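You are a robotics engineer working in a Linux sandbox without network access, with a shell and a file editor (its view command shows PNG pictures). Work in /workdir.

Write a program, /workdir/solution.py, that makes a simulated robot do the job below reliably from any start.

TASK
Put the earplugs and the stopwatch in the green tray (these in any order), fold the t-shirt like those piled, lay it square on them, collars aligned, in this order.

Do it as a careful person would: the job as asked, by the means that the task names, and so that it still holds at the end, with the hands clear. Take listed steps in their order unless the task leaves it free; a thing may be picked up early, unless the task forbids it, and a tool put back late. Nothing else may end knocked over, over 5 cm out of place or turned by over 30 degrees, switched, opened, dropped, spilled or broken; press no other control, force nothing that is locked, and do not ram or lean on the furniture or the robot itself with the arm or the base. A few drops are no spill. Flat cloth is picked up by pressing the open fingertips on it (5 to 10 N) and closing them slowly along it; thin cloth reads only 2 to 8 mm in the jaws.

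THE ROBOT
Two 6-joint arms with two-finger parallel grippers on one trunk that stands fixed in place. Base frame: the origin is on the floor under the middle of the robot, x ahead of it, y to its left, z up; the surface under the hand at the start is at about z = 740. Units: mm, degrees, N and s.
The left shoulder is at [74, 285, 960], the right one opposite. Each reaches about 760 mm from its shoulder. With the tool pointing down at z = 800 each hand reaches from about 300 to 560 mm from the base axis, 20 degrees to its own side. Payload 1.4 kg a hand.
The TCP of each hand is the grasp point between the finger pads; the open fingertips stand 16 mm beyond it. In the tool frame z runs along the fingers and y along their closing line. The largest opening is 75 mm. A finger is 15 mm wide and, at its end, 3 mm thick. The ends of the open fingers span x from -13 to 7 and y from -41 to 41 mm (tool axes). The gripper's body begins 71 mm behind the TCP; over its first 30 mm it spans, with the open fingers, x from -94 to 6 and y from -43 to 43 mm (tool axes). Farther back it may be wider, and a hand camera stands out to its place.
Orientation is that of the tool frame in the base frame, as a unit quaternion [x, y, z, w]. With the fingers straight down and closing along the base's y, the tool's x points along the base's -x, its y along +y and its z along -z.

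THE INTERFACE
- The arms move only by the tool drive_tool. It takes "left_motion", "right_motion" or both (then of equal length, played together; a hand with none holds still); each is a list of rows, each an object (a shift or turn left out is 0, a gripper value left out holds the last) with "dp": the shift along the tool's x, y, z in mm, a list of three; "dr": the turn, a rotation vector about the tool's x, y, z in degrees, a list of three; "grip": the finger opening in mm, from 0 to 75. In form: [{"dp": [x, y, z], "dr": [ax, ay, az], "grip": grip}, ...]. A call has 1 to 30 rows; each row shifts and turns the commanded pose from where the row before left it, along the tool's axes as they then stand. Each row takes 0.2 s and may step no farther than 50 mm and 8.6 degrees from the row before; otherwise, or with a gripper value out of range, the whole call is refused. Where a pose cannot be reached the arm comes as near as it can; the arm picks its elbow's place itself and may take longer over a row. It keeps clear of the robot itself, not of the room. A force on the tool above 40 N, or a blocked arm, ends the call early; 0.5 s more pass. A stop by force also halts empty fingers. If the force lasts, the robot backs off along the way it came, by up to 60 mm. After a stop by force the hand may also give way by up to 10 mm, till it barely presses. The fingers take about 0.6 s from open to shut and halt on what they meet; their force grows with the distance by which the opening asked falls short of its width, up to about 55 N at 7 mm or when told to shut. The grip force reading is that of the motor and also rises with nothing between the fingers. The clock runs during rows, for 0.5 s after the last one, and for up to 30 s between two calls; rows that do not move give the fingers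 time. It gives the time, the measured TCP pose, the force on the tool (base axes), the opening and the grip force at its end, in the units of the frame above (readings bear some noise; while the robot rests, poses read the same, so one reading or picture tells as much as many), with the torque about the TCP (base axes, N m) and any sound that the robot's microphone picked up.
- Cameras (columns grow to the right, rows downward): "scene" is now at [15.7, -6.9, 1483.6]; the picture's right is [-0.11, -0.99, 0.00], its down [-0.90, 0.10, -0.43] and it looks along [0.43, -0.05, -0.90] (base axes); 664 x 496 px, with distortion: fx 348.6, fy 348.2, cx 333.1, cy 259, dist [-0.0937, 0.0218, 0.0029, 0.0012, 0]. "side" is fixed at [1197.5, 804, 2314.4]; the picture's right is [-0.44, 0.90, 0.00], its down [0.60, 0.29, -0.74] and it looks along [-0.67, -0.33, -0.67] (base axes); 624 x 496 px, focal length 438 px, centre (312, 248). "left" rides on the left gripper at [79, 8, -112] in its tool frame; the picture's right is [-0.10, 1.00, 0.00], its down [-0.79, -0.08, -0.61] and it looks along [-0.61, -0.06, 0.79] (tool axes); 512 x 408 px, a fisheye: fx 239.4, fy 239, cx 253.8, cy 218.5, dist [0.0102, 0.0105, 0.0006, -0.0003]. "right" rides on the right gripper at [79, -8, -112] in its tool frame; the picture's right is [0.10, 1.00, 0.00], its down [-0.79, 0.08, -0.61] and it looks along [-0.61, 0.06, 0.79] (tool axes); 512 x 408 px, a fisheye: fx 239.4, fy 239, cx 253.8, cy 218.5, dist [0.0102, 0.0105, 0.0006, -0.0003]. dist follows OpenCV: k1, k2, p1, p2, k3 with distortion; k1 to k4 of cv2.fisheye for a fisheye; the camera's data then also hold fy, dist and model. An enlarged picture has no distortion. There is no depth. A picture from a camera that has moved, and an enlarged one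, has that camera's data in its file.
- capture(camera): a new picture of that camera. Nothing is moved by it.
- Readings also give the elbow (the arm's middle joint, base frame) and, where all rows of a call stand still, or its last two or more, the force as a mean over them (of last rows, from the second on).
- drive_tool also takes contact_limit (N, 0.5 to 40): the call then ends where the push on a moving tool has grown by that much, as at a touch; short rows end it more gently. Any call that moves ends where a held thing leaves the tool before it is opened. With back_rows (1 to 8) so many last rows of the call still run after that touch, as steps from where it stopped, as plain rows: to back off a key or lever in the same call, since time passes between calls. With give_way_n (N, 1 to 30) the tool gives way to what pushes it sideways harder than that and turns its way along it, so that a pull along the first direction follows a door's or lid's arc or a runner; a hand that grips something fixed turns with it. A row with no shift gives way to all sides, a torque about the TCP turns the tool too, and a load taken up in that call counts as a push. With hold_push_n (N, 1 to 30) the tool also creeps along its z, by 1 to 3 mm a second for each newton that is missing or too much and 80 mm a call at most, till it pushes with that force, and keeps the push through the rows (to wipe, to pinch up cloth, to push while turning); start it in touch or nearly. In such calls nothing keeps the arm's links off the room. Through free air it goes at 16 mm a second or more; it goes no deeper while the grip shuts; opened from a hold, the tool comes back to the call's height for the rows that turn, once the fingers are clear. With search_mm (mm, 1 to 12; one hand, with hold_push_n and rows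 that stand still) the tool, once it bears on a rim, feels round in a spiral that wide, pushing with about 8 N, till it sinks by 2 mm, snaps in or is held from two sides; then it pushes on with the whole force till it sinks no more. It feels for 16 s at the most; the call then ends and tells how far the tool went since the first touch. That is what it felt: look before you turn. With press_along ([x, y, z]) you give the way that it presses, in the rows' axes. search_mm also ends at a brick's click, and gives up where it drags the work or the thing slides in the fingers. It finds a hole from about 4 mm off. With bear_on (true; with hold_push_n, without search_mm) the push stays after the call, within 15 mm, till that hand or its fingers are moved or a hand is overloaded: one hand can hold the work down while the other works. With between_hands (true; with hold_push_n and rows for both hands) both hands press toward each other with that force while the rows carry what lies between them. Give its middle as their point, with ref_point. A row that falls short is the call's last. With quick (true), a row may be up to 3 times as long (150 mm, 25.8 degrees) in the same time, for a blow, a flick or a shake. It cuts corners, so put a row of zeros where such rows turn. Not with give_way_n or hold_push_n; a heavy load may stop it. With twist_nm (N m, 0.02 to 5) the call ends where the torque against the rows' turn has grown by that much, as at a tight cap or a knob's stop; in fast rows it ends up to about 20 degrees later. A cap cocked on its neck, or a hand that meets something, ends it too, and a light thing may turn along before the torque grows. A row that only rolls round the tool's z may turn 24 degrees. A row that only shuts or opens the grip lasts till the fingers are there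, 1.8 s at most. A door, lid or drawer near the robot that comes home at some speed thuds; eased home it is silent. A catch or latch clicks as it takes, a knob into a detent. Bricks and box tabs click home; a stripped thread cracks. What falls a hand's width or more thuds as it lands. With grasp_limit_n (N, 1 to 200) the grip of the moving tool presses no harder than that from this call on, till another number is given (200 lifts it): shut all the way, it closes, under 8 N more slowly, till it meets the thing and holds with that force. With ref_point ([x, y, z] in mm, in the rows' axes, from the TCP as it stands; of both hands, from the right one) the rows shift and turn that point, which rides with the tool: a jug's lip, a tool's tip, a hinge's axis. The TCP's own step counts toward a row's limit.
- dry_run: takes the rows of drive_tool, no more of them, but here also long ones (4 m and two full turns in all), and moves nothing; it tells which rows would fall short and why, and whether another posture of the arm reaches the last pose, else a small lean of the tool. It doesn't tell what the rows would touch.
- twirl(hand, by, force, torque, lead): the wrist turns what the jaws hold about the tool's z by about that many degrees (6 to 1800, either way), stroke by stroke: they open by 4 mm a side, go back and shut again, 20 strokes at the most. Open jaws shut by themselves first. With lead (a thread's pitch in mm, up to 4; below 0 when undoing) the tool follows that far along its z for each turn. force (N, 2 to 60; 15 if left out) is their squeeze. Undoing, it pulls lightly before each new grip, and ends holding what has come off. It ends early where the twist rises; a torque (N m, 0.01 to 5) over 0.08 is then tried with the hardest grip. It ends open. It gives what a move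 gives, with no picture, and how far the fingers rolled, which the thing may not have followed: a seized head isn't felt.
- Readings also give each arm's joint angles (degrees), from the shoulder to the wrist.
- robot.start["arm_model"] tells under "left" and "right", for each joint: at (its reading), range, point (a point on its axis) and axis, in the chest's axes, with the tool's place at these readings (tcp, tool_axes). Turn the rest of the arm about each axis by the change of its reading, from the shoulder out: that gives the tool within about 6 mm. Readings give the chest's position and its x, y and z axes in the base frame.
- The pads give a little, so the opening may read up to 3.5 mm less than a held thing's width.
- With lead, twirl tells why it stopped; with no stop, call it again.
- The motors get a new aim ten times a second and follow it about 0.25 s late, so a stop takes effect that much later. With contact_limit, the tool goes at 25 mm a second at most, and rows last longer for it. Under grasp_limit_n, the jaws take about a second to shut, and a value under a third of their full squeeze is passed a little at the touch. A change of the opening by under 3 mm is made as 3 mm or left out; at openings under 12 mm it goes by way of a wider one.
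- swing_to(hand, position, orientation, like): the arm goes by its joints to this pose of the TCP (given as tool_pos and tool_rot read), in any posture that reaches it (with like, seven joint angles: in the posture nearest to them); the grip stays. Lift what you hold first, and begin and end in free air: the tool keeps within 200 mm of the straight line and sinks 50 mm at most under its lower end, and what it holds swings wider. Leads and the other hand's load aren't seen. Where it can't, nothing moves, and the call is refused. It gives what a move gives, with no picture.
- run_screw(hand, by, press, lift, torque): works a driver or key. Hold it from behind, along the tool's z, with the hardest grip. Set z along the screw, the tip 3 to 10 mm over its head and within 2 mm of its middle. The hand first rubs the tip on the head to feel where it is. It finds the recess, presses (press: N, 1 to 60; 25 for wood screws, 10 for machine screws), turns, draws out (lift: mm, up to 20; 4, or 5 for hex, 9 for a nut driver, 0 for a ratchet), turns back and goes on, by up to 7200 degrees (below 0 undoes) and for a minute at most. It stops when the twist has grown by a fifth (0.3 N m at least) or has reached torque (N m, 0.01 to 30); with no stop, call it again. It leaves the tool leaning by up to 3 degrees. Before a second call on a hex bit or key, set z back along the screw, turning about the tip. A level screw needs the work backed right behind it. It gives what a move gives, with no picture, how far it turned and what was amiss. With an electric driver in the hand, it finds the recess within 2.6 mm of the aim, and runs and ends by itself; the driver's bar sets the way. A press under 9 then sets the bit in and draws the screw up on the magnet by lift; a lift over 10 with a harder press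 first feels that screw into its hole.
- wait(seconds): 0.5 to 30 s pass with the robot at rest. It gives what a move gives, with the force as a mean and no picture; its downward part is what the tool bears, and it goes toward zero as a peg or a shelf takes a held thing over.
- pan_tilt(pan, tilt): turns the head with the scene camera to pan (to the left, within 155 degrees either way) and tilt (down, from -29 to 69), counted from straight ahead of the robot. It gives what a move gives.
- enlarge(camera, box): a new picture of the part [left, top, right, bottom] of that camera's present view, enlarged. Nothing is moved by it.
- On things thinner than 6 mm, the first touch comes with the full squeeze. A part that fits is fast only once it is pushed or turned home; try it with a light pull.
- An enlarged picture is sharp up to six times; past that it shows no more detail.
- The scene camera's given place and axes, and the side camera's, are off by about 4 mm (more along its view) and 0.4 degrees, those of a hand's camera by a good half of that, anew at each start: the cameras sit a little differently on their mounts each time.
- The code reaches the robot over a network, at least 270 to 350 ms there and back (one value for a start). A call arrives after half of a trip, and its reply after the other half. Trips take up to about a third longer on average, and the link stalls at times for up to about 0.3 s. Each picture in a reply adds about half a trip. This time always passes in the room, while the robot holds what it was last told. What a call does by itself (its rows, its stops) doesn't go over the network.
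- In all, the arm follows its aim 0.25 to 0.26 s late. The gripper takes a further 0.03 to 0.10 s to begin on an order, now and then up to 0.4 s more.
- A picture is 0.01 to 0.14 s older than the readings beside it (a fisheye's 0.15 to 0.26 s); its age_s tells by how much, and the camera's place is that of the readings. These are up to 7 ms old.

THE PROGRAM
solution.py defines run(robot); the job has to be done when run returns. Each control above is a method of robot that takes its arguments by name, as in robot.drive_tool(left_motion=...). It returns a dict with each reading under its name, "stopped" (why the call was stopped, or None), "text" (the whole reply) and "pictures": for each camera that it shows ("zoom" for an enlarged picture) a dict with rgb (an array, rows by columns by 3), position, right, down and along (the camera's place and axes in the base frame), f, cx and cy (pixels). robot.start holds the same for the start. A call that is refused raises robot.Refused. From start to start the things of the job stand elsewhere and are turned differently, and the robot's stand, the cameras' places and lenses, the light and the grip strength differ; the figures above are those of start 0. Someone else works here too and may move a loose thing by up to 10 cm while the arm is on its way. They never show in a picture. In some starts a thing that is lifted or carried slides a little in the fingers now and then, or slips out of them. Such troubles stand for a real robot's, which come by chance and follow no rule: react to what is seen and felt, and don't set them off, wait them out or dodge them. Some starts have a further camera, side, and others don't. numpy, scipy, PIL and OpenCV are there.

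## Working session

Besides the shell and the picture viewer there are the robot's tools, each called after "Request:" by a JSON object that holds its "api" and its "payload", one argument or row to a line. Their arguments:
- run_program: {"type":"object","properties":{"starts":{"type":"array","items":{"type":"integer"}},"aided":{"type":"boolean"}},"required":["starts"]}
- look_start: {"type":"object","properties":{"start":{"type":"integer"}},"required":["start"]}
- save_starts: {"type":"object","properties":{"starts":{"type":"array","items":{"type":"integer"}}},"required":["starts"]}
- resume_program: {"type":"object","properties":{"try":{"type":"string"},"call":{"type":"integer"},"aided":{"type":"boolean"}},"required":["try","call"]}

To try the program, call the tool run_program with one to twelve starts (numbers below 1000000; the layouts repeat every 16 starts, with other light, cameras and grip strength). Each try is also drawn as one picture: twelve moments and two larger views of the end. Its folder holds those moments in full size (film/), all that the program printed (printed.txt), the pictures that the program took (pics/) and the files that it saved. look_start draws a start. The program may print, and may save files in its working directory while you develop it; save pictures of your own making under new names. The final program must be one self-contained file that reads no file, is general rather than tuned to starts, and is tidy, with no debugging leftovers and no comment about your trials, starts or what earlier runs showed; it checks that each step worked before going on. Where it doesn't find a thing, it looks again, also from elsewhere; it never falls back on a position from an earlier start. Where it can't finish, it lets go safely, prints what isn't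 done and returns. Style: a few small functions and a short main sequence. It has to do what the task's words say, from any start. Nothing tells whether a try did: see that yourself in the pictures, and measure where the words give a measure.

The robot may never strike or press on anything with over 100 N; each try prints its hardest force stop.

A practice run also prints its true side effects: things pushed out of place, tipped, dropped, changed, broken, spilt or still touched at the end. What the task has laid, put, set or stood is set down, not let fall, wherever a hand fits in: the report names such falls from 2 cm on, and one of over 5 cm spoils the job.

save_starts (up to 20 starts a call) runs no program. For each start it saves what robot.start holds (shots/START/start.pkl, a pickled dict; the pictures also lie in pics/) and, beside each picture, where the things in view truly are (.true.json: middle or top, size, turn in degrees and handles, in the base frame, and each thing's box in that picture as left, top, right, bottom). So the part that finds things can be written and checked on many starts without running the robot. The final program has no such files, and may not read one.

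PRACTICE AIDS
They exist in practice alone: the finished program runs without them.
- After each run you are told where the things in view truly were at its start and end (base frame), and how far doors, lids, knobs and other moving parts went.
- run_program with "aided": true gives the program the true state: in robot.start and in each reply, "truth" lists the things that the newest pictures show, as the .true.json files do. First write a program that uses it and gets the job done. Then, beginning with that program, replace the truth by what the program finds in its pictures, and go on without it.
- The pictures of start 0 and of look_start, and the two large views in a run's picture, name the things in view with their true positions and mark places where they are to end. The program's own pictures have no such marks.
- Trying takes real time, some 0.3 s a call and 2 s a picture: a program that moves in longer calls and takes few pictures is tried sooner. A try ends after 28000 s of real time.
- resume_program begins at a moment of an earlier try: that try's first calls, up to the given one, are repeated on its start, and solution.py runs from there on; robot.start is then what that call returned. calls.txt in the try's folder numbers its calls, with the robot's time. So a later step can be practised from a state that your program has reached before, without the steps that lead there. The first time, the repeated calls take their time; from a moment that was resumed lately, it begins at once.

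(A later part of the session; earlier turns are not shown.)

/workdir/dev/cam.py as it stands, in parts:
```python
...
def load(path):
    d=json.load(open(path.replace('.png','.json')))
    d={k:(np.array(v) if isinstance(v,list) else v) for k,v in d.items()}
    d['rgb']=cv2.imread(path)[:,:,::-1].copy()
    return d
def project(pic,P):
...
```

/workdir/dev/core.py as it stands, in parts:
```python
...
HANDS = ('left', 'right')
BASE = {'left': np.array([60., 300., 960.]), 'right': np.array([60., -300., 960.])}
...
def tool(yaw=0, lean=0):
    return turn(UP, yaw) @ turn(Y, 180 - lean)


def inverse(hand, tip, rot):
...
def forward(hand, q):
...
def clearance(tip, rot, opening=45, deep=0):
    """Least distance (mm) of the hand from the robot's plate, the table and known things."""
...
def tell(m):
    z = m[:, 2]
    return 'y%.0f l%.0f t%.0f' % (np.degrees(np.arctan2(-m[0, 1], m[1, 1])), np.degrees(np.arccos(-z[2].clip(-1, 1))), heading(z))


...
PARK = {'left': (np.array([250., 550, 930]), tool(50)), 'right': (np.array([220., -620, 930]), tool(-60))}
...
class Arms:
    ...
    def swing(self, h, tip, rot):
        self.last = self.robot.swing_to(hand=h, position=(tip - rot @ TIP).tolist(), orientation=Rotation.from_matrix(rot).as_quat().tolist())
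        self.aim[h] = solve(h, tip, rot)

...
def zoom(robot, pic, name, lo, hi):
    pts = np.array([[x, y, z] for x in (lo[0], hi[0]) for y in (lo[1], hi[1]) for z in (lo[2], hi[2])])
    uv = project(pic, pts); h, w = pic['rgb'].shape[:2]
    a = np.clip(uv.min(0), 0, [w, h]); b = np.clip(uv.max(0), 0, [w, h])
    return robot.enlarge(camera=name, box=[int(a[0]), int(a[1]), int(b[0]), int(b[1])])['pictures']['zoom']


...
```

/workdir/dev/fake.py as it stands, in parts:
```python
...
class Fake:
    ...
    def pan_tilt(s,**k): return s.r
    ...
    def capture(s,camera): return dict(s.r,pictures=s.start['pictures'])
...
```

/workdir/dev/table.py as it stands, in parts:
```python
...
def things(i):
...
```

View /workdir/view/p.png

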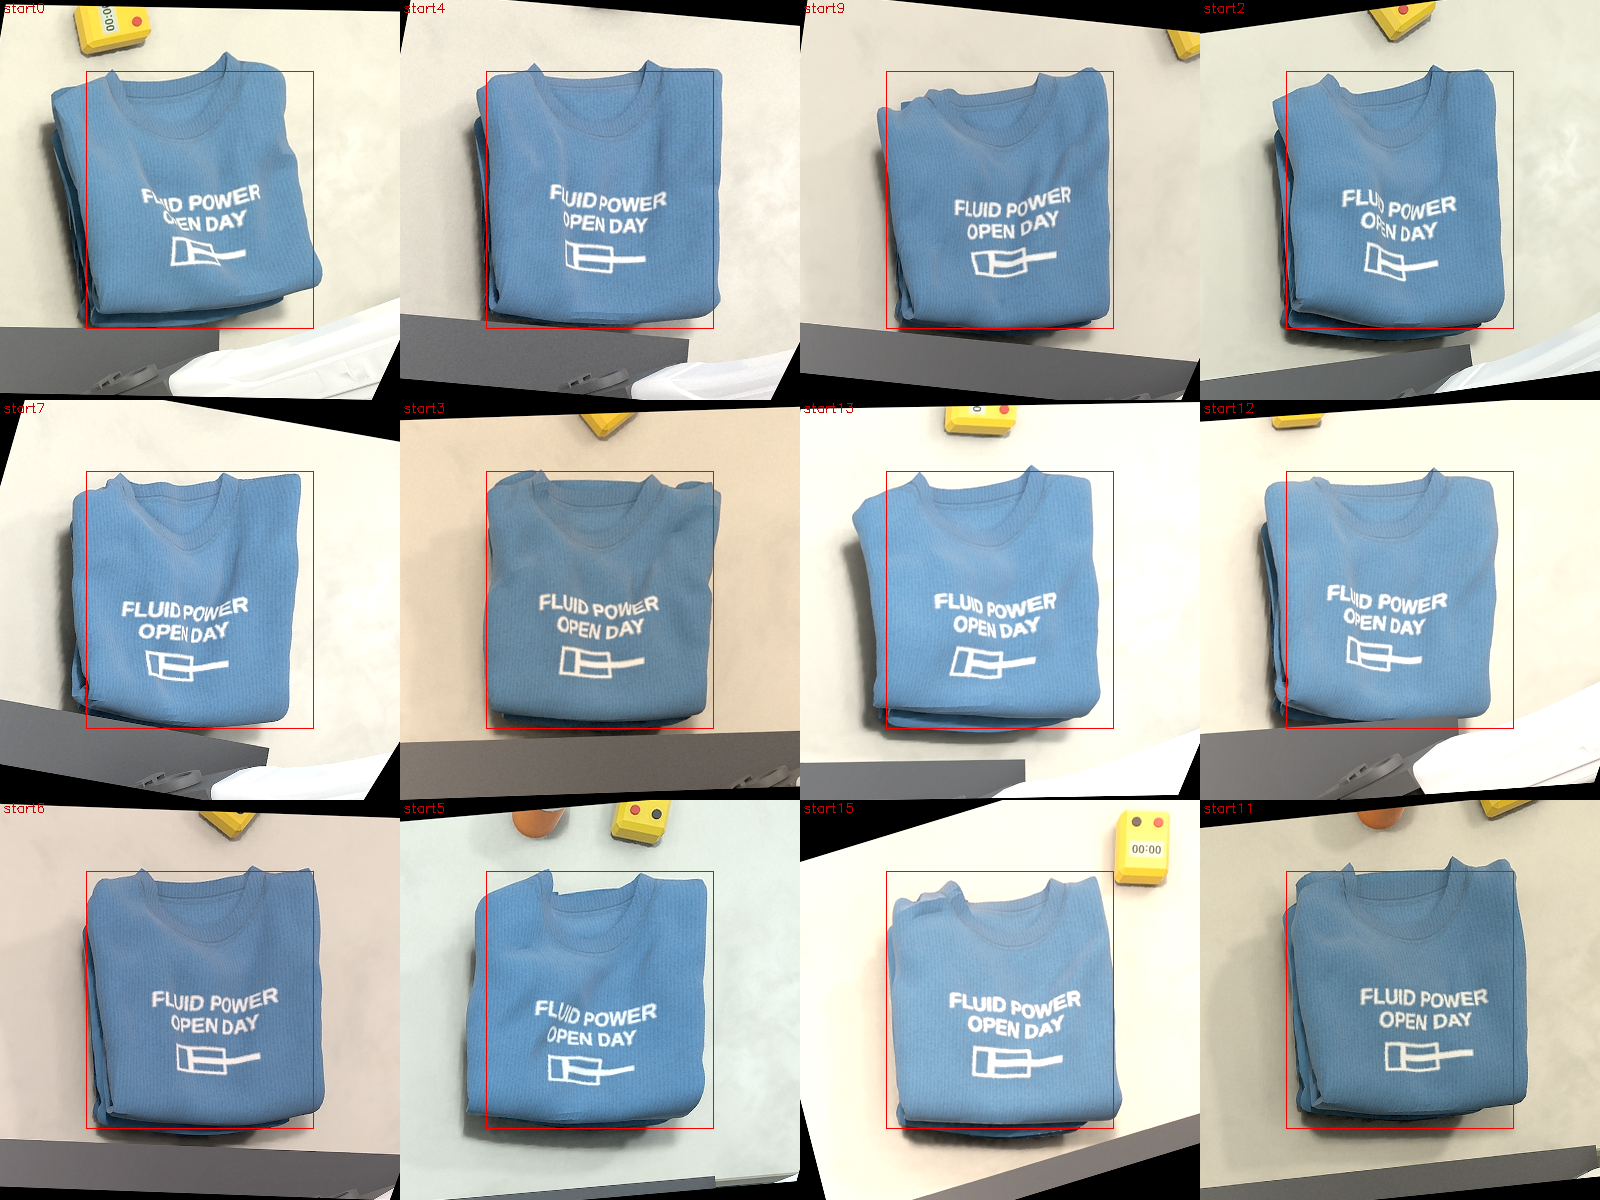

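View /workdir/view/a.png

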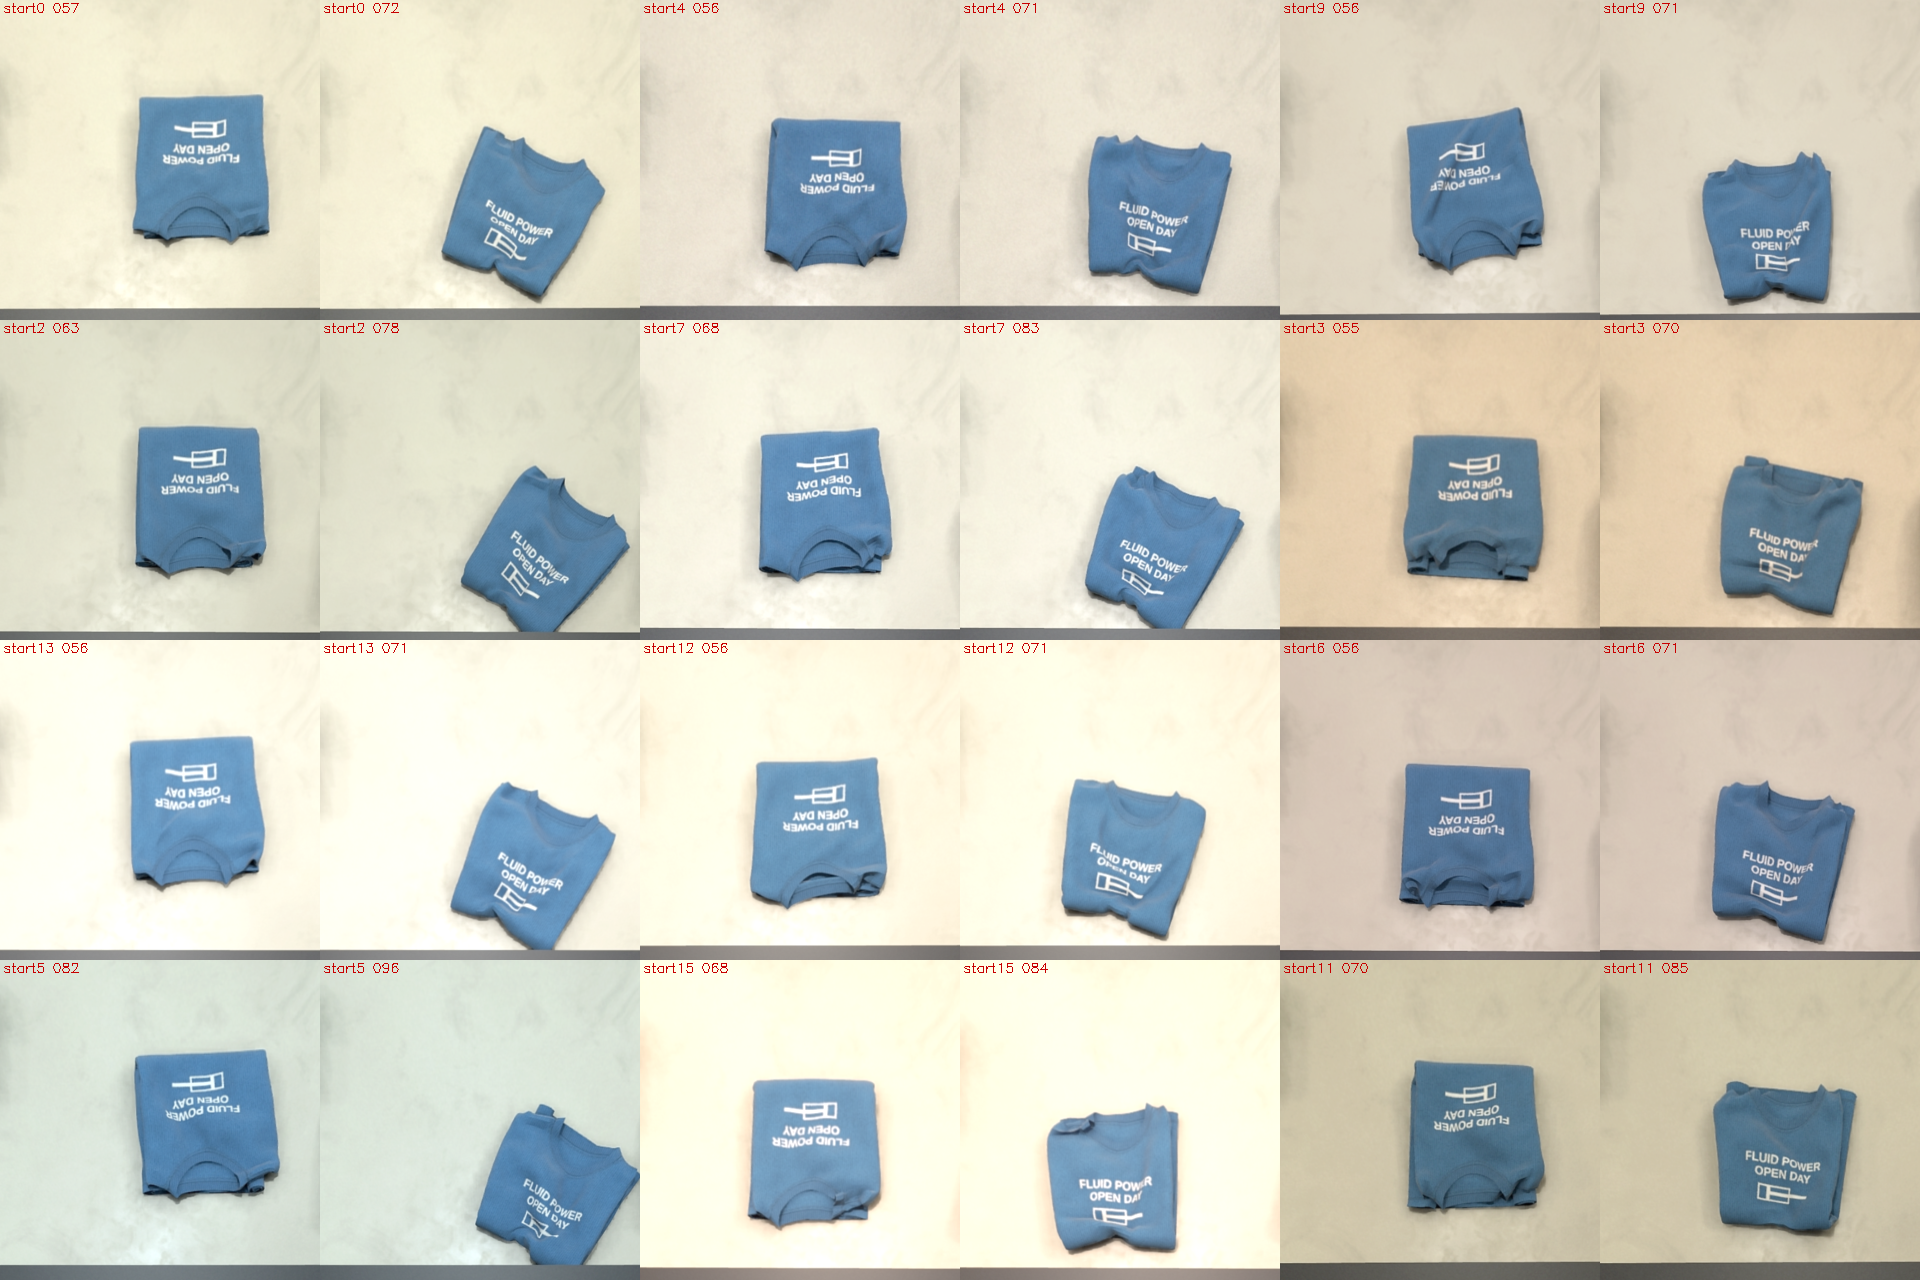

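```bash
cd /workdir/dev; cat > lay.py <<'E'
import sys, json, numpy as np
exec(open('core.py').read())
for s in sys.argv[2:]:
    L = json.load(open(f'/workdir/runs/{sys.argv[1]}_start{s}/log.json'))
    print('start', s)
    for e in L[-14:]:
        h = e['h']; ta, ra, _ = forward(h, np.array(e['aim'])); t, r, _ = forward(h, np.array(e['q']))
        print(e['tag'], h[0], ta[0].round(), (t - ta)[0].round(), tell(r[0]), np.round(e['q']), e['F'], e['gap'])
E
python lay.py 018 0 13 2; ls /workdir/runs/018_start0 /workdir/runs/018_start0/film; tail -12 /workdir/runs/018_start0/calls.txt | cut -c1-200
```

```text
start 0
press l [418. -14. 704.] [ 22. -31.  46.] y-24 l19 t-42 [-41.  56.  59.  47.  -0. -18.] [1.3, -2.0, 13.4] 64.6
press r [ 352. -213.  725.] [12. 13. 18.] y-24 l6 t63 [ 11.  33. 104.  39.   5.  35.] [-0.6, 0.1, 9.7] 65.1
close l [406. -37. 700.] [ 24. -32.  50.] y-24 l23 t-62 [-40.  56.  60.  42.  -8. -21.] [0.2, 1.4, 13.3] 9.2
close r [ 359. -191.  722.] [17. 15. 23.] y-25 l15 t67 [ 11.  33. 106.  33.  13.  37.] [-0.1, -1.4, 13.8] 10.6
lift l [332. -25. 987.] [  6.  -4. -10.] y-24 l24 t-61 [-45.  20.  67.  70.  -7. -25.] [-0.1, -0.8, -0.9] 9.2
lift r [ 278. -134.  980.] [ 7.  1. -9.] y-25 l17 t62 [24. -7. 97. 76. 10. 50.] [1.3, -0.4, -1.5] 9.9
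carry l [ 195. -396.  985.] [ 7.  0. 11.] y34 l82 t-109 [-66.  68.  28.   4. -43. -93.] [0.2, -1.4, 1.3] 8.5
carry r [ 199. -510.  975.] [ 0. -1.  5.] y-0 l15 t34 [-60.   1.  85.  94.  15. -58.] [0.4, 0.9, 0.2] 9.7
lay l [ 366. -387.  805.] [-6. -1. 13.] y-9 l66 t-57 [-65.  78.  29.   6.   7. -74.] [-3.8, 7.1, 3.0] 8.5
lay r [ 378. -511.  800.] [-15.   0.   2.] y1 l33 t44 [-47.  36.  84.  60.  33. -42.] [-3.4, 2.3, 0.5] 9.4
away l [ 360. -345.  913.] [ 0. -9.  6.] y-12 l68 t-58 [-64.  58.  50.   4.   5. -73.] [1.9, -4.8, 0.5] 40.5
away r [ 361. -552.  895.] [  4.   2. -16.] y1 l34 t45 [-51.  39.  62.  83.  34. -47.] [0.3, -0.4, -1.1] 39.8
travel l [250. 550. 930.] [ 5.  5. -3.] y51 l1 t137 [52. 20. 75. 84.  1.  1.] [2.4, 2.1, 0.5] 40.5
travel r [ 220. -620.  930.] [ 5. -2. -8.] y-59 l1 t61 [-63.  30.  62.  88.   1.  -4.] [2.1, -3.6, 0.6] 39.8
start 13
press l [400. -22. 702.] [ 22. -35.  45.] y-25 l19 t-43 [-43.  54.  62.  44.   0. -19.] [0.4, -0.8, 12.0] 63.2
press r [ 331. -231.  727.] [11. 12. 15.] y-24 l5 t62 [  9.  29. 111.  37.   4.  33.] [0.9, 1.2, 9.7] 63.2
close l [388. -44. 699.] [ 25. -39.  50.] y-25 l24 t-64 [-43.  54.  64.  39.  -8. -22.] [-1.4, 1.0, 11.7] 8.0
close r [ 338. -209.  724.] [19. 14. 18.] y-23 l15 t61 [  9.  29. 113.  29.  12.  33.] [-0.6, -0.6, 10.2] 9.6
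lift l [310. -32. 991.] [ 6. -6. -9.] y-26 l26 t-62 [-48.  17.  70.  68.  -6. -26.] [-0.1, 0.2, -0.8] 8.0
lift r [ 252. -151.  987.] [ 6.  1. -7.] y-23 l16 t57 [ 24. -14. 101.  79.   9.  48.] [0.5, -1.9, -1.5] 9.2
carry l [ 220. -390.  999.] [ 9.  2. -0.] y-14 l72 t-100 [-66.  62.  27.  22. -32. -77.] [-1.2, 4.4, 0.1] 7.6
carry r [ 213. -512.  982.] [4. 6. 1.] y-4 l15 t36 [-56.   3.  83.  95.  15. -51.] [0.7, 0.9, -0.3] 9.2
lay l [ 404. -373.  812.] [-13.  -5.   6.] y-14 l67 t-56 [-63.  80.  27.   6.   6. -69.] [-3.2, 6.5, 1.1] 7.6
lay r [ 390. -495.  794.] [-5. -8.  7.] y-2 l33 t42 [-44.  37.  83.  57.  33. -36.] [-1.1, -0.7, 1.2] 9.2
away l [ 394. -317.  919.] [  0. -10.   7.] y-18 l71 t-56 [-60.  54.  56.  -1.   4. -68.] [2.2, -5.4, -0.7] 39.6
away r [ 382. -563.  887.] [  7.   3. -13.] y-2 l34 t44 [-49.  44.  55.  84.  34. -42.] [-0.1, 0.5, -1.4] 40.4
travel l [250. 550. 930.] [ 3.  3. -6.] y51 l1 t137 [52. 20. 77. 83.  1.  1.] [2.4, 2.3, 0.4] 39.6
travel r [ 220. -620.  930.] [ 7. -3. -7.] y-59 l1 t53 [-63.  30.  62.  88.   1.  -4.] [1.3, -3.4, 0.9] 40.4
start 2
press l [385. -57. 704.] [ 19. -32.  43.] y-34 l19 t-46 [-48.  57.  57.  47.   1. -14.] [-0.1, -0.3, 8.9] 60.9
press r [ 282. -248.  727.] [13. 11. 15.] y-36 l6 t55 [  5.  21. 125.  30.   4.  41.] [0.8, -0.2, 14.0] 61.2
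close l [371. -76. 702.] [ 22. -33.  46.] y-33 l22 t-66 [-47.  57.  58.  44.  -7. -17.] [1.3, 0.6, 11.2] 8.2
close r [ 292. -229.  724.] [20. 15. 21.] y-36 l15 t56 [  5.  21. 127.  22.  12.  42.] [-1.9, -1.1, 15.2] 7.5
lift l [304. -51. 983.] [ 4. -1. -8.] y-33 l23 t-66 [-50.  21.  64.  72.  -6. -20.] [-0.6, 1.2, -2.7] 7.8
lift r [ 229. -158.  973.] [ 2.  1. -3.] y-35 l16 t53 [ 24. -22. 110.  78.   8.  61.] [0.3, -0.8, -2.2] 7.5
carry l [ 217. -353.  990.] [ 6.  9. -5.] y-26 l55 t-93 [-67.  55.  28.  45. -21. -61.] [-2.7, 6.5, -2.2] 7.5
carry r [ 199. -468.  971.] [-2. -2.  5.] y-10 l15 t46 [-56.  -3.  91.  95.  15. -46.] [-0.2, 0.1, 1.2] 7.5
lay l [ 394. -370.  815.] [-13.  -1.  -1.] y-18 l63 t-62 [-61.  78.  28.  11.  -1. -65.] [-4.2, 6.6, 1.3] 7.5
lay r [ 374. -497.  801.] [-14.   2.   0.] y-9 l34 t35 [-46.  31.  95.  49.  33. -31.] [-3.2, 2.1, 0.9] 7.5
away l [ 387. -326.  907.] [-2. -6. -5.] y-18 l64 t-62 [-59.  59.  46.  12.  -3. -64.] [1.6, -4.6, 0.3] 39.8
away r [ 355. -537.  903.] [-1.  2. -7.] y-9 l34 t35 [-51.  28.  75.  74.  34. -36.] [0.0, 1.1, -2.0] 40.5
travel l [250. 550. 930.] [ 8.  4. -6.] y50 l1 t-12 [52. 20. 76. 83. -1.  2.] [3.2, 3.3, 1.6] 39.8
travel r [ 220. -620.  930.] [2. 2. 0.] y-59 l1 t22 [-63.  28.  63.  89.   1.  -4.] [-1.2, 3.0, -1.7] 40.5
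/workdir/runs/018_start0:
calls.txt
film
film.png
log.json
pics
printed.txt
solution.py

/workdir/runs/018_start0/film:
00_0s.png
01_6s.png
02_23s.png
03_37s.png
04_50s.png
05_68s.png
06_81s.png
07_99s.png
08_114s.png
09_132s.png
10_156s.png
11_168s.png
57 134.3 s drive_tool
58 135.7 s drive_tool
59 137.9 s drive_tool
60 141.7 s drive_tool
61 145.2 s drive_tool
62 145.5 s capture
63 151.6 s drive_tool
64 155.8 s drive_tool
65 158.6 s drive_tool
66 165.4 s drive_tool
67 167.0 s drive_tool
68 167.4 s enlarge
```

View /workdir/runs/018_start0/film.png

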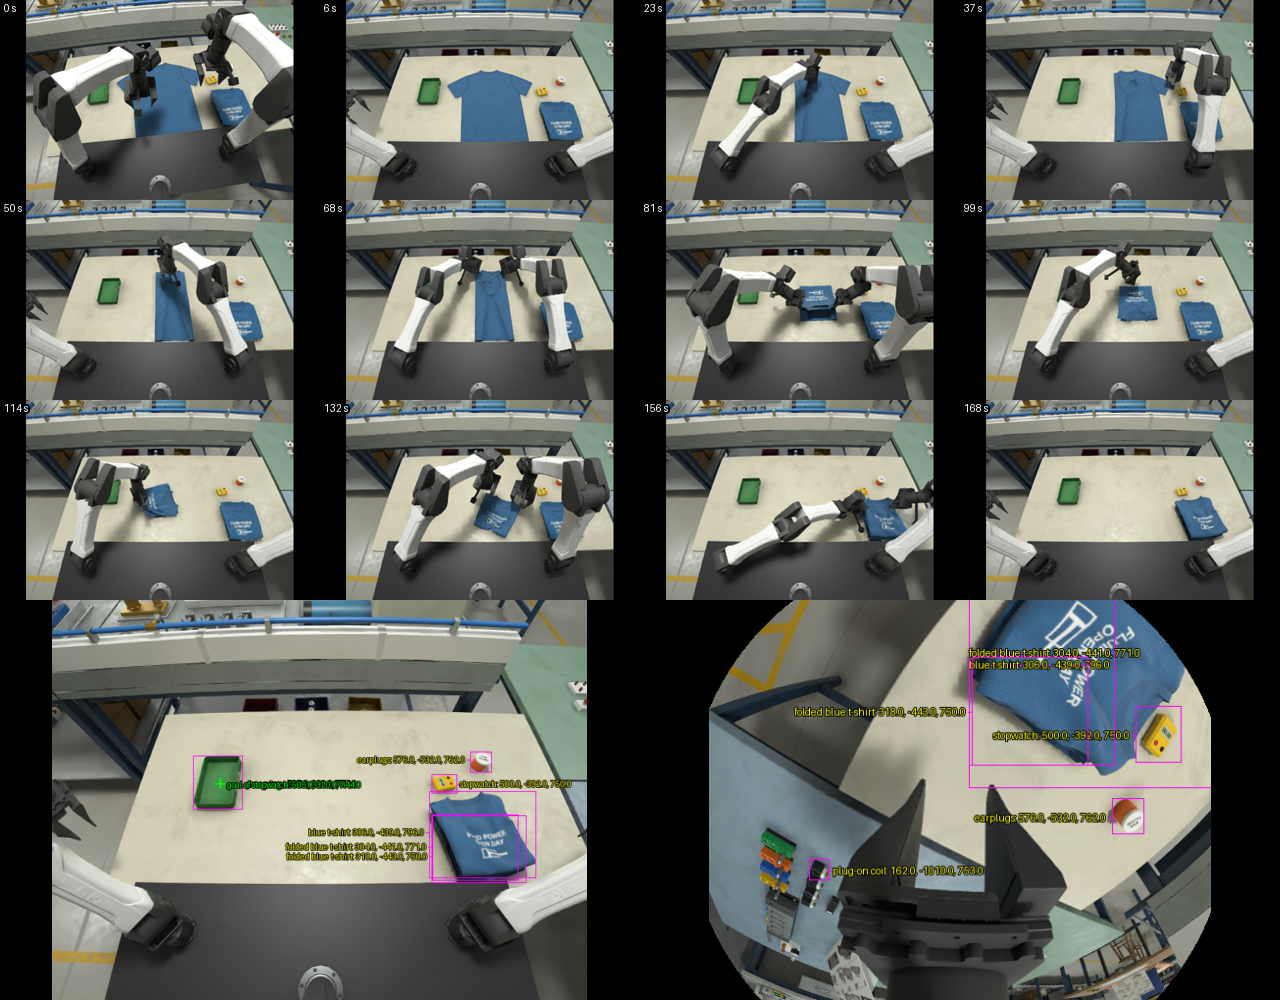

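```bash
cd /workdir/dev; cat table.py | head -30; cat cam.py; cat > reach.py <<'E'
exec(open('core.py').read())
# max radius for level grasp by closing-axis offset from tangential and lean
for z in (746, 757, 765):
  print('tip z', z)
  for off in (0, 30, 60, 90):
    row = []
    for lean in (0, 10, 20, 30, 40, 45, 50, 55, 60):
        best = 0
        for r in range(400, 790, 5):
            tip = BASE['right'] * [1, 1, 0] + [r, 0, z]
            rots = tool(np.array([off, -off, 180 - off, off - 180.]), np.array([lean, lean, -lean, -lean]) * 1.)
            q, room = inverse('right', tip, rots)
            ok = (room > 4) & (clearance(tip, rots, 75) > 0)
            if ok.any(): best = r
        row.append(best)
    print(off, row)
E
python reach.py
```

```text
import json,numpy as np,glob,pickle
L=np.array([60,300.]);R=np.array([60,-300.])
def things(i):
    T={}
    for c in ('scene','side','left','right'):
        try: t=json.load(open(f'/workdir/shots/{i}/pics/000_{c}.true.json'))['things']
        except Exception: continue
        for x in t:
            n=x['name']
            if n.startswith('folded'): n='pile' if x['centre'][2]>760 else 'pile2'
            T.setdefault(n,x)
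    return T
if __name__=='__main__':
  for i in range(16):
    T=things(i); p=T['pile']; a=np.radians(p['yaw']+90); u=np.array([np.cos(a),np.sin(a)]); v=np.array([-u[1],u[0]]); c=np.array(p['centre'][:2])
    fl=c+u*122+v*100; nl=c-u*122+v*100; nr=c-u*122-v*100
    s=pickle.load(open(f'/workdir/shots/{i}/start.pkl','rb'))
    f=lambda n:(T[n]['centre'][:2],int(np.linalg.norm(T[n]['centre'][:2]-R)),T[n]['yaw']) if n in T else None
    print(i,'yc',T['blue t-shirt']['centre'][:2],'pile',c,round(p['yaw']+90),'FL r',int(np.linalg.norm(fl-L)),'NL',nl.round(),'NR',nr.round(),'jar',f('earplugs'),'watch',f('stopwatch'),'side' in s['pictures'],s['head pan, tilt'][0], s['chest position'])
import numpy as np, cv2, json, pickle
def load(path):
    d=json.load(open(path.replace('.png','.json')))
    d={k:(np.array(v) if isinstance(v,list) else v) for k,v in d.items()}
    d['rgb']=cv2.imread(path)[:,:,::-1].copy()
    return d
def project(pic,P):
    P=np.asarray(P,float); d=P-pic['position']
    x,y,z=d@pic['right'],d@pic['down'],d@pic['along']
    k=pic.get('dist')
    if pic.get('model')=='fisheye':
        r=np.hypot(x,y)+1e-9; t=np.arctan2(r,z)
        s=t*(1+k[0]*t**2+k[1]*t**4+k[2]*t**6+k[3]*t**8)/r
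        u,v=x*s,y*s
    else:
        u,v=x/z,y/z
        if k is not None:
            r2=u*u+v*v; s=1+k[0]*r2+k[1]*r2**2+k[4]*r2**3
            u,v=u*s+2*k[2]*u*v+k[3]*(r2+2*u*u), v*s+k[2]*(r2+2*v*v)+2*k[3]*u*v
    return np.stack([pic['f']*u+pic['cx'],pic.get('fy',pic['f'])*v+pic['cy']],-1)
def top(pic,z,x0=100,x1=900,y0=-700,y1=700,s=1.0):
    xs=np.arange(x1,x0,-s); ys=np.arange(y1,y0,-s)
    X,Y=np.meshgrid(xs,ys,indexing='ij')
    uv=project(pic,np.stack([X,Y,np.full_like(X,z,dtype=float)],-1)).astype(np.float32)
    return cv2.remap(pic['rgb'],uv[...,0],uv[...,1],cv2.INTER_CUBIC)
def grid(im,x0=100,x1=900,y0=-700,y1=700,s=1.0,step=100):
    im=np.ascontiguousarray(im[:,:,::-1])
    for x in range(int(np.floor(x0/step))*step+step,int(x1),step):
        r=int((x1-x)/s); im[r,::4]=(0,0,255); cv2.putText(im,str(x),(2,r-2),0,0.4,(0,0,255))
    for y in range(int(np.floor(y0/step))*step+step,int(y1),step):
        c=int((y1-y)/s); im[::4,c]=(0,0,255); cv2.putText(im,str(y),(c+2,12),0,0.4,(0,0,255))
    return im
tip z 746
0 [480, 525, 570, 615, 655, 675, 0, 0, 0]
30 [485, 525, 565, 600, 640, 655, 0, 0, 0]
60 [500, 525, 575, 590, 585, 590, 0, 0, 0]
90 [520, 520, 520, 515, 505, 500, 0, 0, 0]
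tip z 757
0 [480, 525, 570, 615, 655, 675, 695, 0, 0]
30 [485, 525, 565, 600, 640, 655, 670, 0, 0]
60 [500, 520, 575, 590, 600, 590, 600, 0, 0]
90 [520, 520, 520, 515, 505, 500, 490, 0, 0]
tip z 765
0 [480, 525, 570, 615, 655, 675, 695, 0, 0]
30 [485, 525, 560, 600, 635, 655, 670, 0, 0]
60 [500, 520, 575, 590, 600, 605, 600, 0, 0]
90 [520, 520, 520, 515, 505, 500, 490, 0, 0]
```

```bash
cd /workdir/dev; python - <<'E'
import json, glob, numpy as np
for i in range(16):
    seen = {}
    for f in glob.glob(f'/workdir/shots/{i}/pics/*.true.json') + glob.glob(f'/workdir/shots/{i}/*.true.json'):
        d = json.load(open(f)); d = d['things'] if isinstance(d, dict) else d
        for t in d: seen.setdefault(t['name'], t)
    j, s = seen['earplugs'], seen['stopwatch']
    r = lambda t: round(np.hypot(t['centre'][0] - 60, t['centre'][1] + 300))
    hd = lambda t: np.degrees(np.arctan2(t['centre'][1] + 300, t['centre'][0] - 60))
    print(i, 'jar', j['centre'], r(j), j['size'], 'sw', s['centre'], r(s), s['size'], s['yaw'], 'off', round((s['yaw'] - 90 - hd(s) + 90) % 180 - 90), 'apart', round(np.hypot(*(np.array(j['centre']) - s['centre'])[:2])))
print(s, j, seen.get('green tray'), seen.get('odds tray'))
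E
```

```text
0 jar [576.0, -532.0, 762.0] 566 [49.0, 49.0, 44.0] sw [500.0, -392.0, 750.0] 450 [50.0, 66.0, 20.0] 13.0 off -65 apart 159
1 jar [564.0, -327.0, 762.0] 505 [49.0, 49.0, 44.0] sw [549.0, -232.0, 750.0] 494 [50.0, 66.0, 20.0] 89.0 off -9 apart 96
2 jar [679.0, -493.0, 762.0] 648 [49.0, 49.0, 44.0] sw [545.0, -482.0, 750.0] 518 [50.0, 66.0, 20.0] -63.0 off 48 apart 134
3 jar [624.0, -451.0, 762.0] 584 [49.0, 49.0, 44.0] sw [536.0, -267.0, 750.0] 477 [50.0, 66.0, 20.0] 127.0 off 33 apart 204
4 jar [573.0, -492.0, 762.0] 548 [49.0, 49.0, 44.0] sw [549.0, -407.0, 750.0] 501 [50.0, 66.0, 20.0] 6.0 off -72 apart 88
5 jar [577.0, -360.0, 762.0] 520 [49.0, 49.0, 44.0] sw [571.0, -466.0, 750.0] 537 [50.0, 66.0, 20.0] -107.0 off 1 apart 106
6 jar [702.0, -249.0, 762.0] 644 [49.0, 49.0, 44.0] sw [543.0, -313.0, 750.0] 483 [50.0, 66.0, 20.0] -127.0 off -35 apart 171
7 jar [561.0, -399.0, 762.0] 511 [49.0, 49.0, 44.0] sw [697.0, -322.0, 750.0] 637 [50.0, 66.0, 20.0] 90.0 off 2 apart 156
8 jar [699.0, -217.0, 762.0] 644 [49.0, 49.0, 44.0] sw [505.0, -251.0, 750.0] 448 [50.0, 66.0, 20.0] -76.0 off 8 apart 197
9 jar [708.0, -242.0, 762.0] 651 [49.0, 49.0, 44.0] sw [533.0, -452.0, 750.0] 497 [50.0, 66.0, 20.0] 119.0 off 47 apart 273
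10 jar [759.0, -222.0, 762.0] 703 [49.0, 49.0, 44.0] sw [518.0, -434.0, 750.0] 477 [50.0, 66.0, 20.0] -42.0 off 64 apart 321
11 jar [555.0, -331.0, 762.0] 496 [49.0, 49.0, 44.0] sw [561.0, -462.0, 750.0] 527 [50.0, 66.0, 20.0] 17.0 off -55 apart 131
12 jar [708.0, -354.0, 762.0] 650 [49.0, 49.0, 44.0] sw [534.0, -364.0, 750.0] 478 [50.0, 66.0, 20.0] -90.0 off 8 apart 174
13 jar [772.0, -371.0, 762.0] 716 [49.0, 49.0, 44.0] sw [550.0, -468.0, 750.0] 518 [50.0, 66.0, 20.0] -4.0 off -75 apart 242
14 jar [535.0, -560.0, 762.0] 542 [49.0, 49.0, 44.0] sw [537.0, -395.0, 750.0] 486 [50.0, 66.0, 20.0] -138.0 off -37 apart 165
15 jar [689.0, -348.0, 762.0] 631 [49.0, 49.0, 44.0] sw [464.0, -489.0, 750.0] 446 [50.0, 66.0, 20.0] 71.0 off 6 apart 266
{'name': 'stopwatch', 'centre': [464.0, -489.0, 750.0], 'size': [50.0, 66.0, 20.0], 'yaw': 71.0, 'tilt': 0, 'foot_top_z': [740.0, 760.0], 'box': [143, 344, 164, 362]} {'name': 'earplugs', 'centre': [689.0, -348.0, 762.0], 'size': [49.0, 49.0, 44.0], 'yaw': 107.0, 'tilt': 0, 'foot_top_z': [740.0, 784.0], 'box': [156, 401, 174, 421]} None {'name': 'odds tray', 'top': [505.0, 470.0, 744.0], 'size': [174.0, 114.0], 'yaw': 0.0}
```

```bash
cd /workdir/dev; cat > objs.py <<'E'
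import numpy as np, cv2, json
from cam import load, project
from table import things
tiles = []
for i in range(16):
    T = things(i)
    pic = load(f'/workdir/shots/{i}/pics/000_right.png')
    for n in ('earplugs', 'stopwatch'):
        u, v = project(pic, T[n]['centre'])
        M = np.float32([[2, 0, 100 - 2 * u], [0, 2, 100 - 2 * v]])
        t = cv2.warpAffine(pic['rgb'], M, (200, 200), flags=cv2.INTER_CUBIC)
        cv2.putText(t, str(i), (2, 12), 0, .45, (255, 0, 0)); tiles.append(t)
im = np.vstack([np.hstack(tiles[k:k + 8]) for k in range(0, 32, 8)])
cv2.imwrite('/workdir/view/a.png', im[:, :, ::-1])
E
python objs.py; ls /workdir/runs/018_start0/pics | head -30; python -c "
import json; print(json.load(open('/workdir/shots/0/pics/000_right.json')))"
```

```text
000_left.json
000_left.png
000_right.json
000_right.png
000_scene.json
000_scene.png
000_side.json
000_side.png
005_scene.json
005_scene.png
006_zoom.json
006_zoom.png
008_left.json
008_left.png
020_zoom.json
020_zoom.png
022_right.json
022_right.png
034_zoom.json
034_zoom.png
037_left.json
037_left.png
038_right.json
038_right.png
046_zoom.json
046_zoom.png
048_zoom.json
048_zoom.png
051_zoom.json
051_zoom.png
{'position': [232.0, -252.2, 1133.0], 'right': [-0.1041, 0.9945, 0.0119], 'down': [0.7854, 0.0749, 0.6143], 'along': [0.6101, 0.0733, -0.7889], 'f': 239.4, 'cx': 253.8, 'cy': 218.5, 'fy': 239.0, 'dist': [0.0102, 0.0105, 0.0006, -0.0003], 'model': 'fisheye', 'age_s': 0.218}
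```

View /workdir/view/a.png

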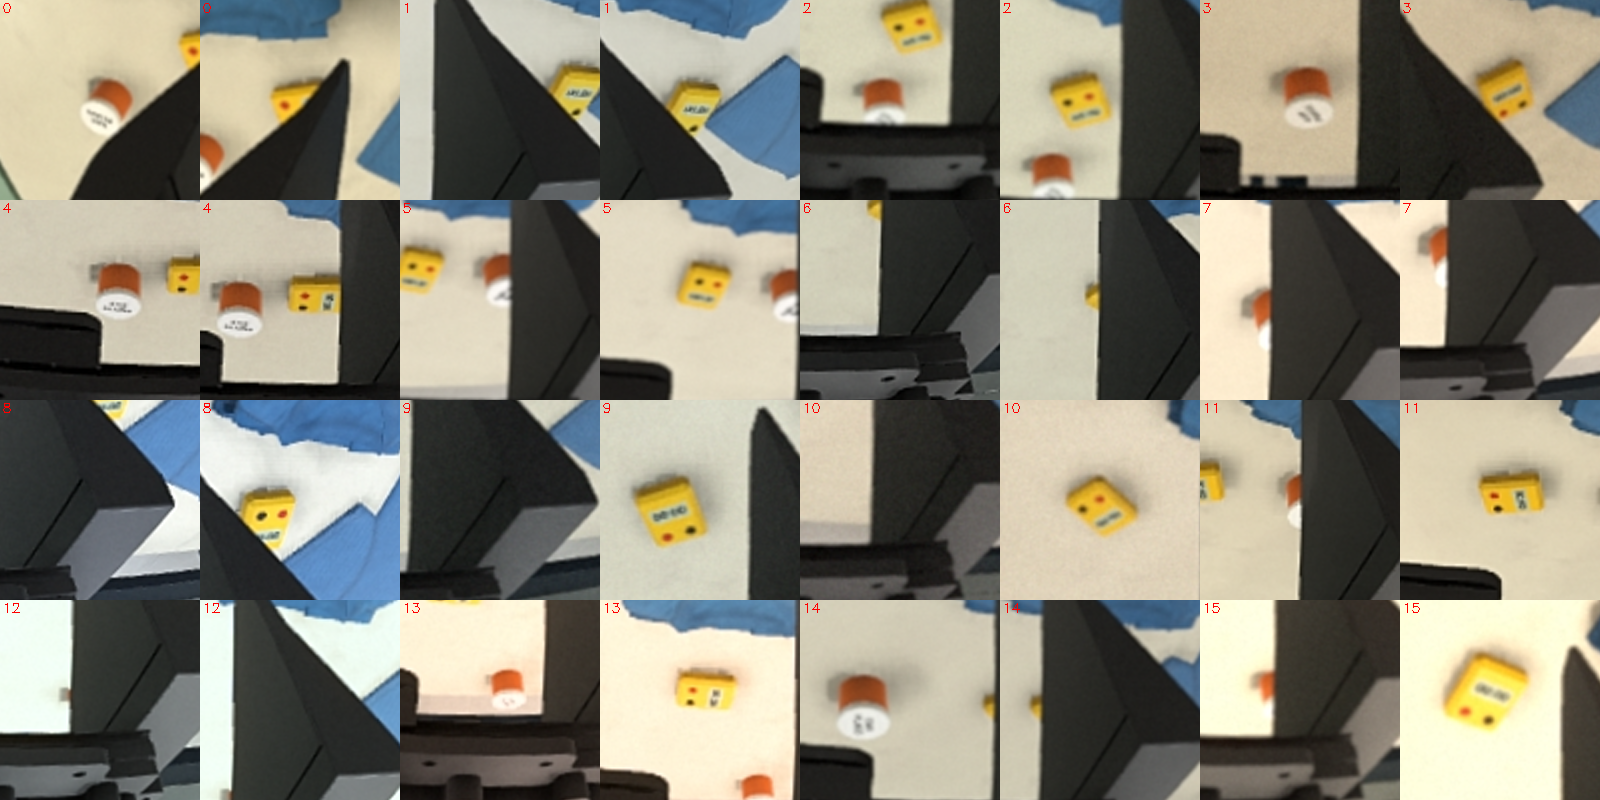

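```bash
cd /workdir/dev; cat > c1.py <<'E'


def run(robot):
    a = Arms(robot)
    for h in HANDS:
        a.swing(h, *PARK[h])
    robot.pan_tilt(pan=0, tilt=62)
    pic = robot.capture(camera='scene')['pictures']['scene']
    zoom(robot, pic, 'scene', (170, -690, 740), (850, 690, 740))
    zoom(robot, pic, 'scene', (170, -690, 740), (850, 0, 780))
    zoom(robot, pic, 'scene', (170, 0, 740), (850, 690, 780))
E
cat core.py see.py c1.py > ../solution.py; python - <<'E'
import cv2, json
print(cv2.imread('/workdir/runs/018_start0/pics/006_zoom.png').shape, json.load(open('/workdir/runs/018_start0/pics/006_zoom.json')))
print(cv2.imread('/workdir/runs/018_start0/pics/005_scene.png').shape)
import glob
print(cv2.imread(sorted(glob.glob('/workdir/runs/018_start0/pics/*zoom.png'))[-1]).shape)
E
```

```text
(498, 664, 3) {'position': [18.9, -0.0, 1486.1], 'right': [-0.0007, -1.0, 0.0], 'down': [-0.883, 0.0006, -0.4694], 'along': [0.4694, -0.0003, -0.883], 'f': 587.5, 'cx': 341.2, 'cy': 259.0, 'age_s': 0.042}
(496, 664, 3)
(498, 664, 3)
```

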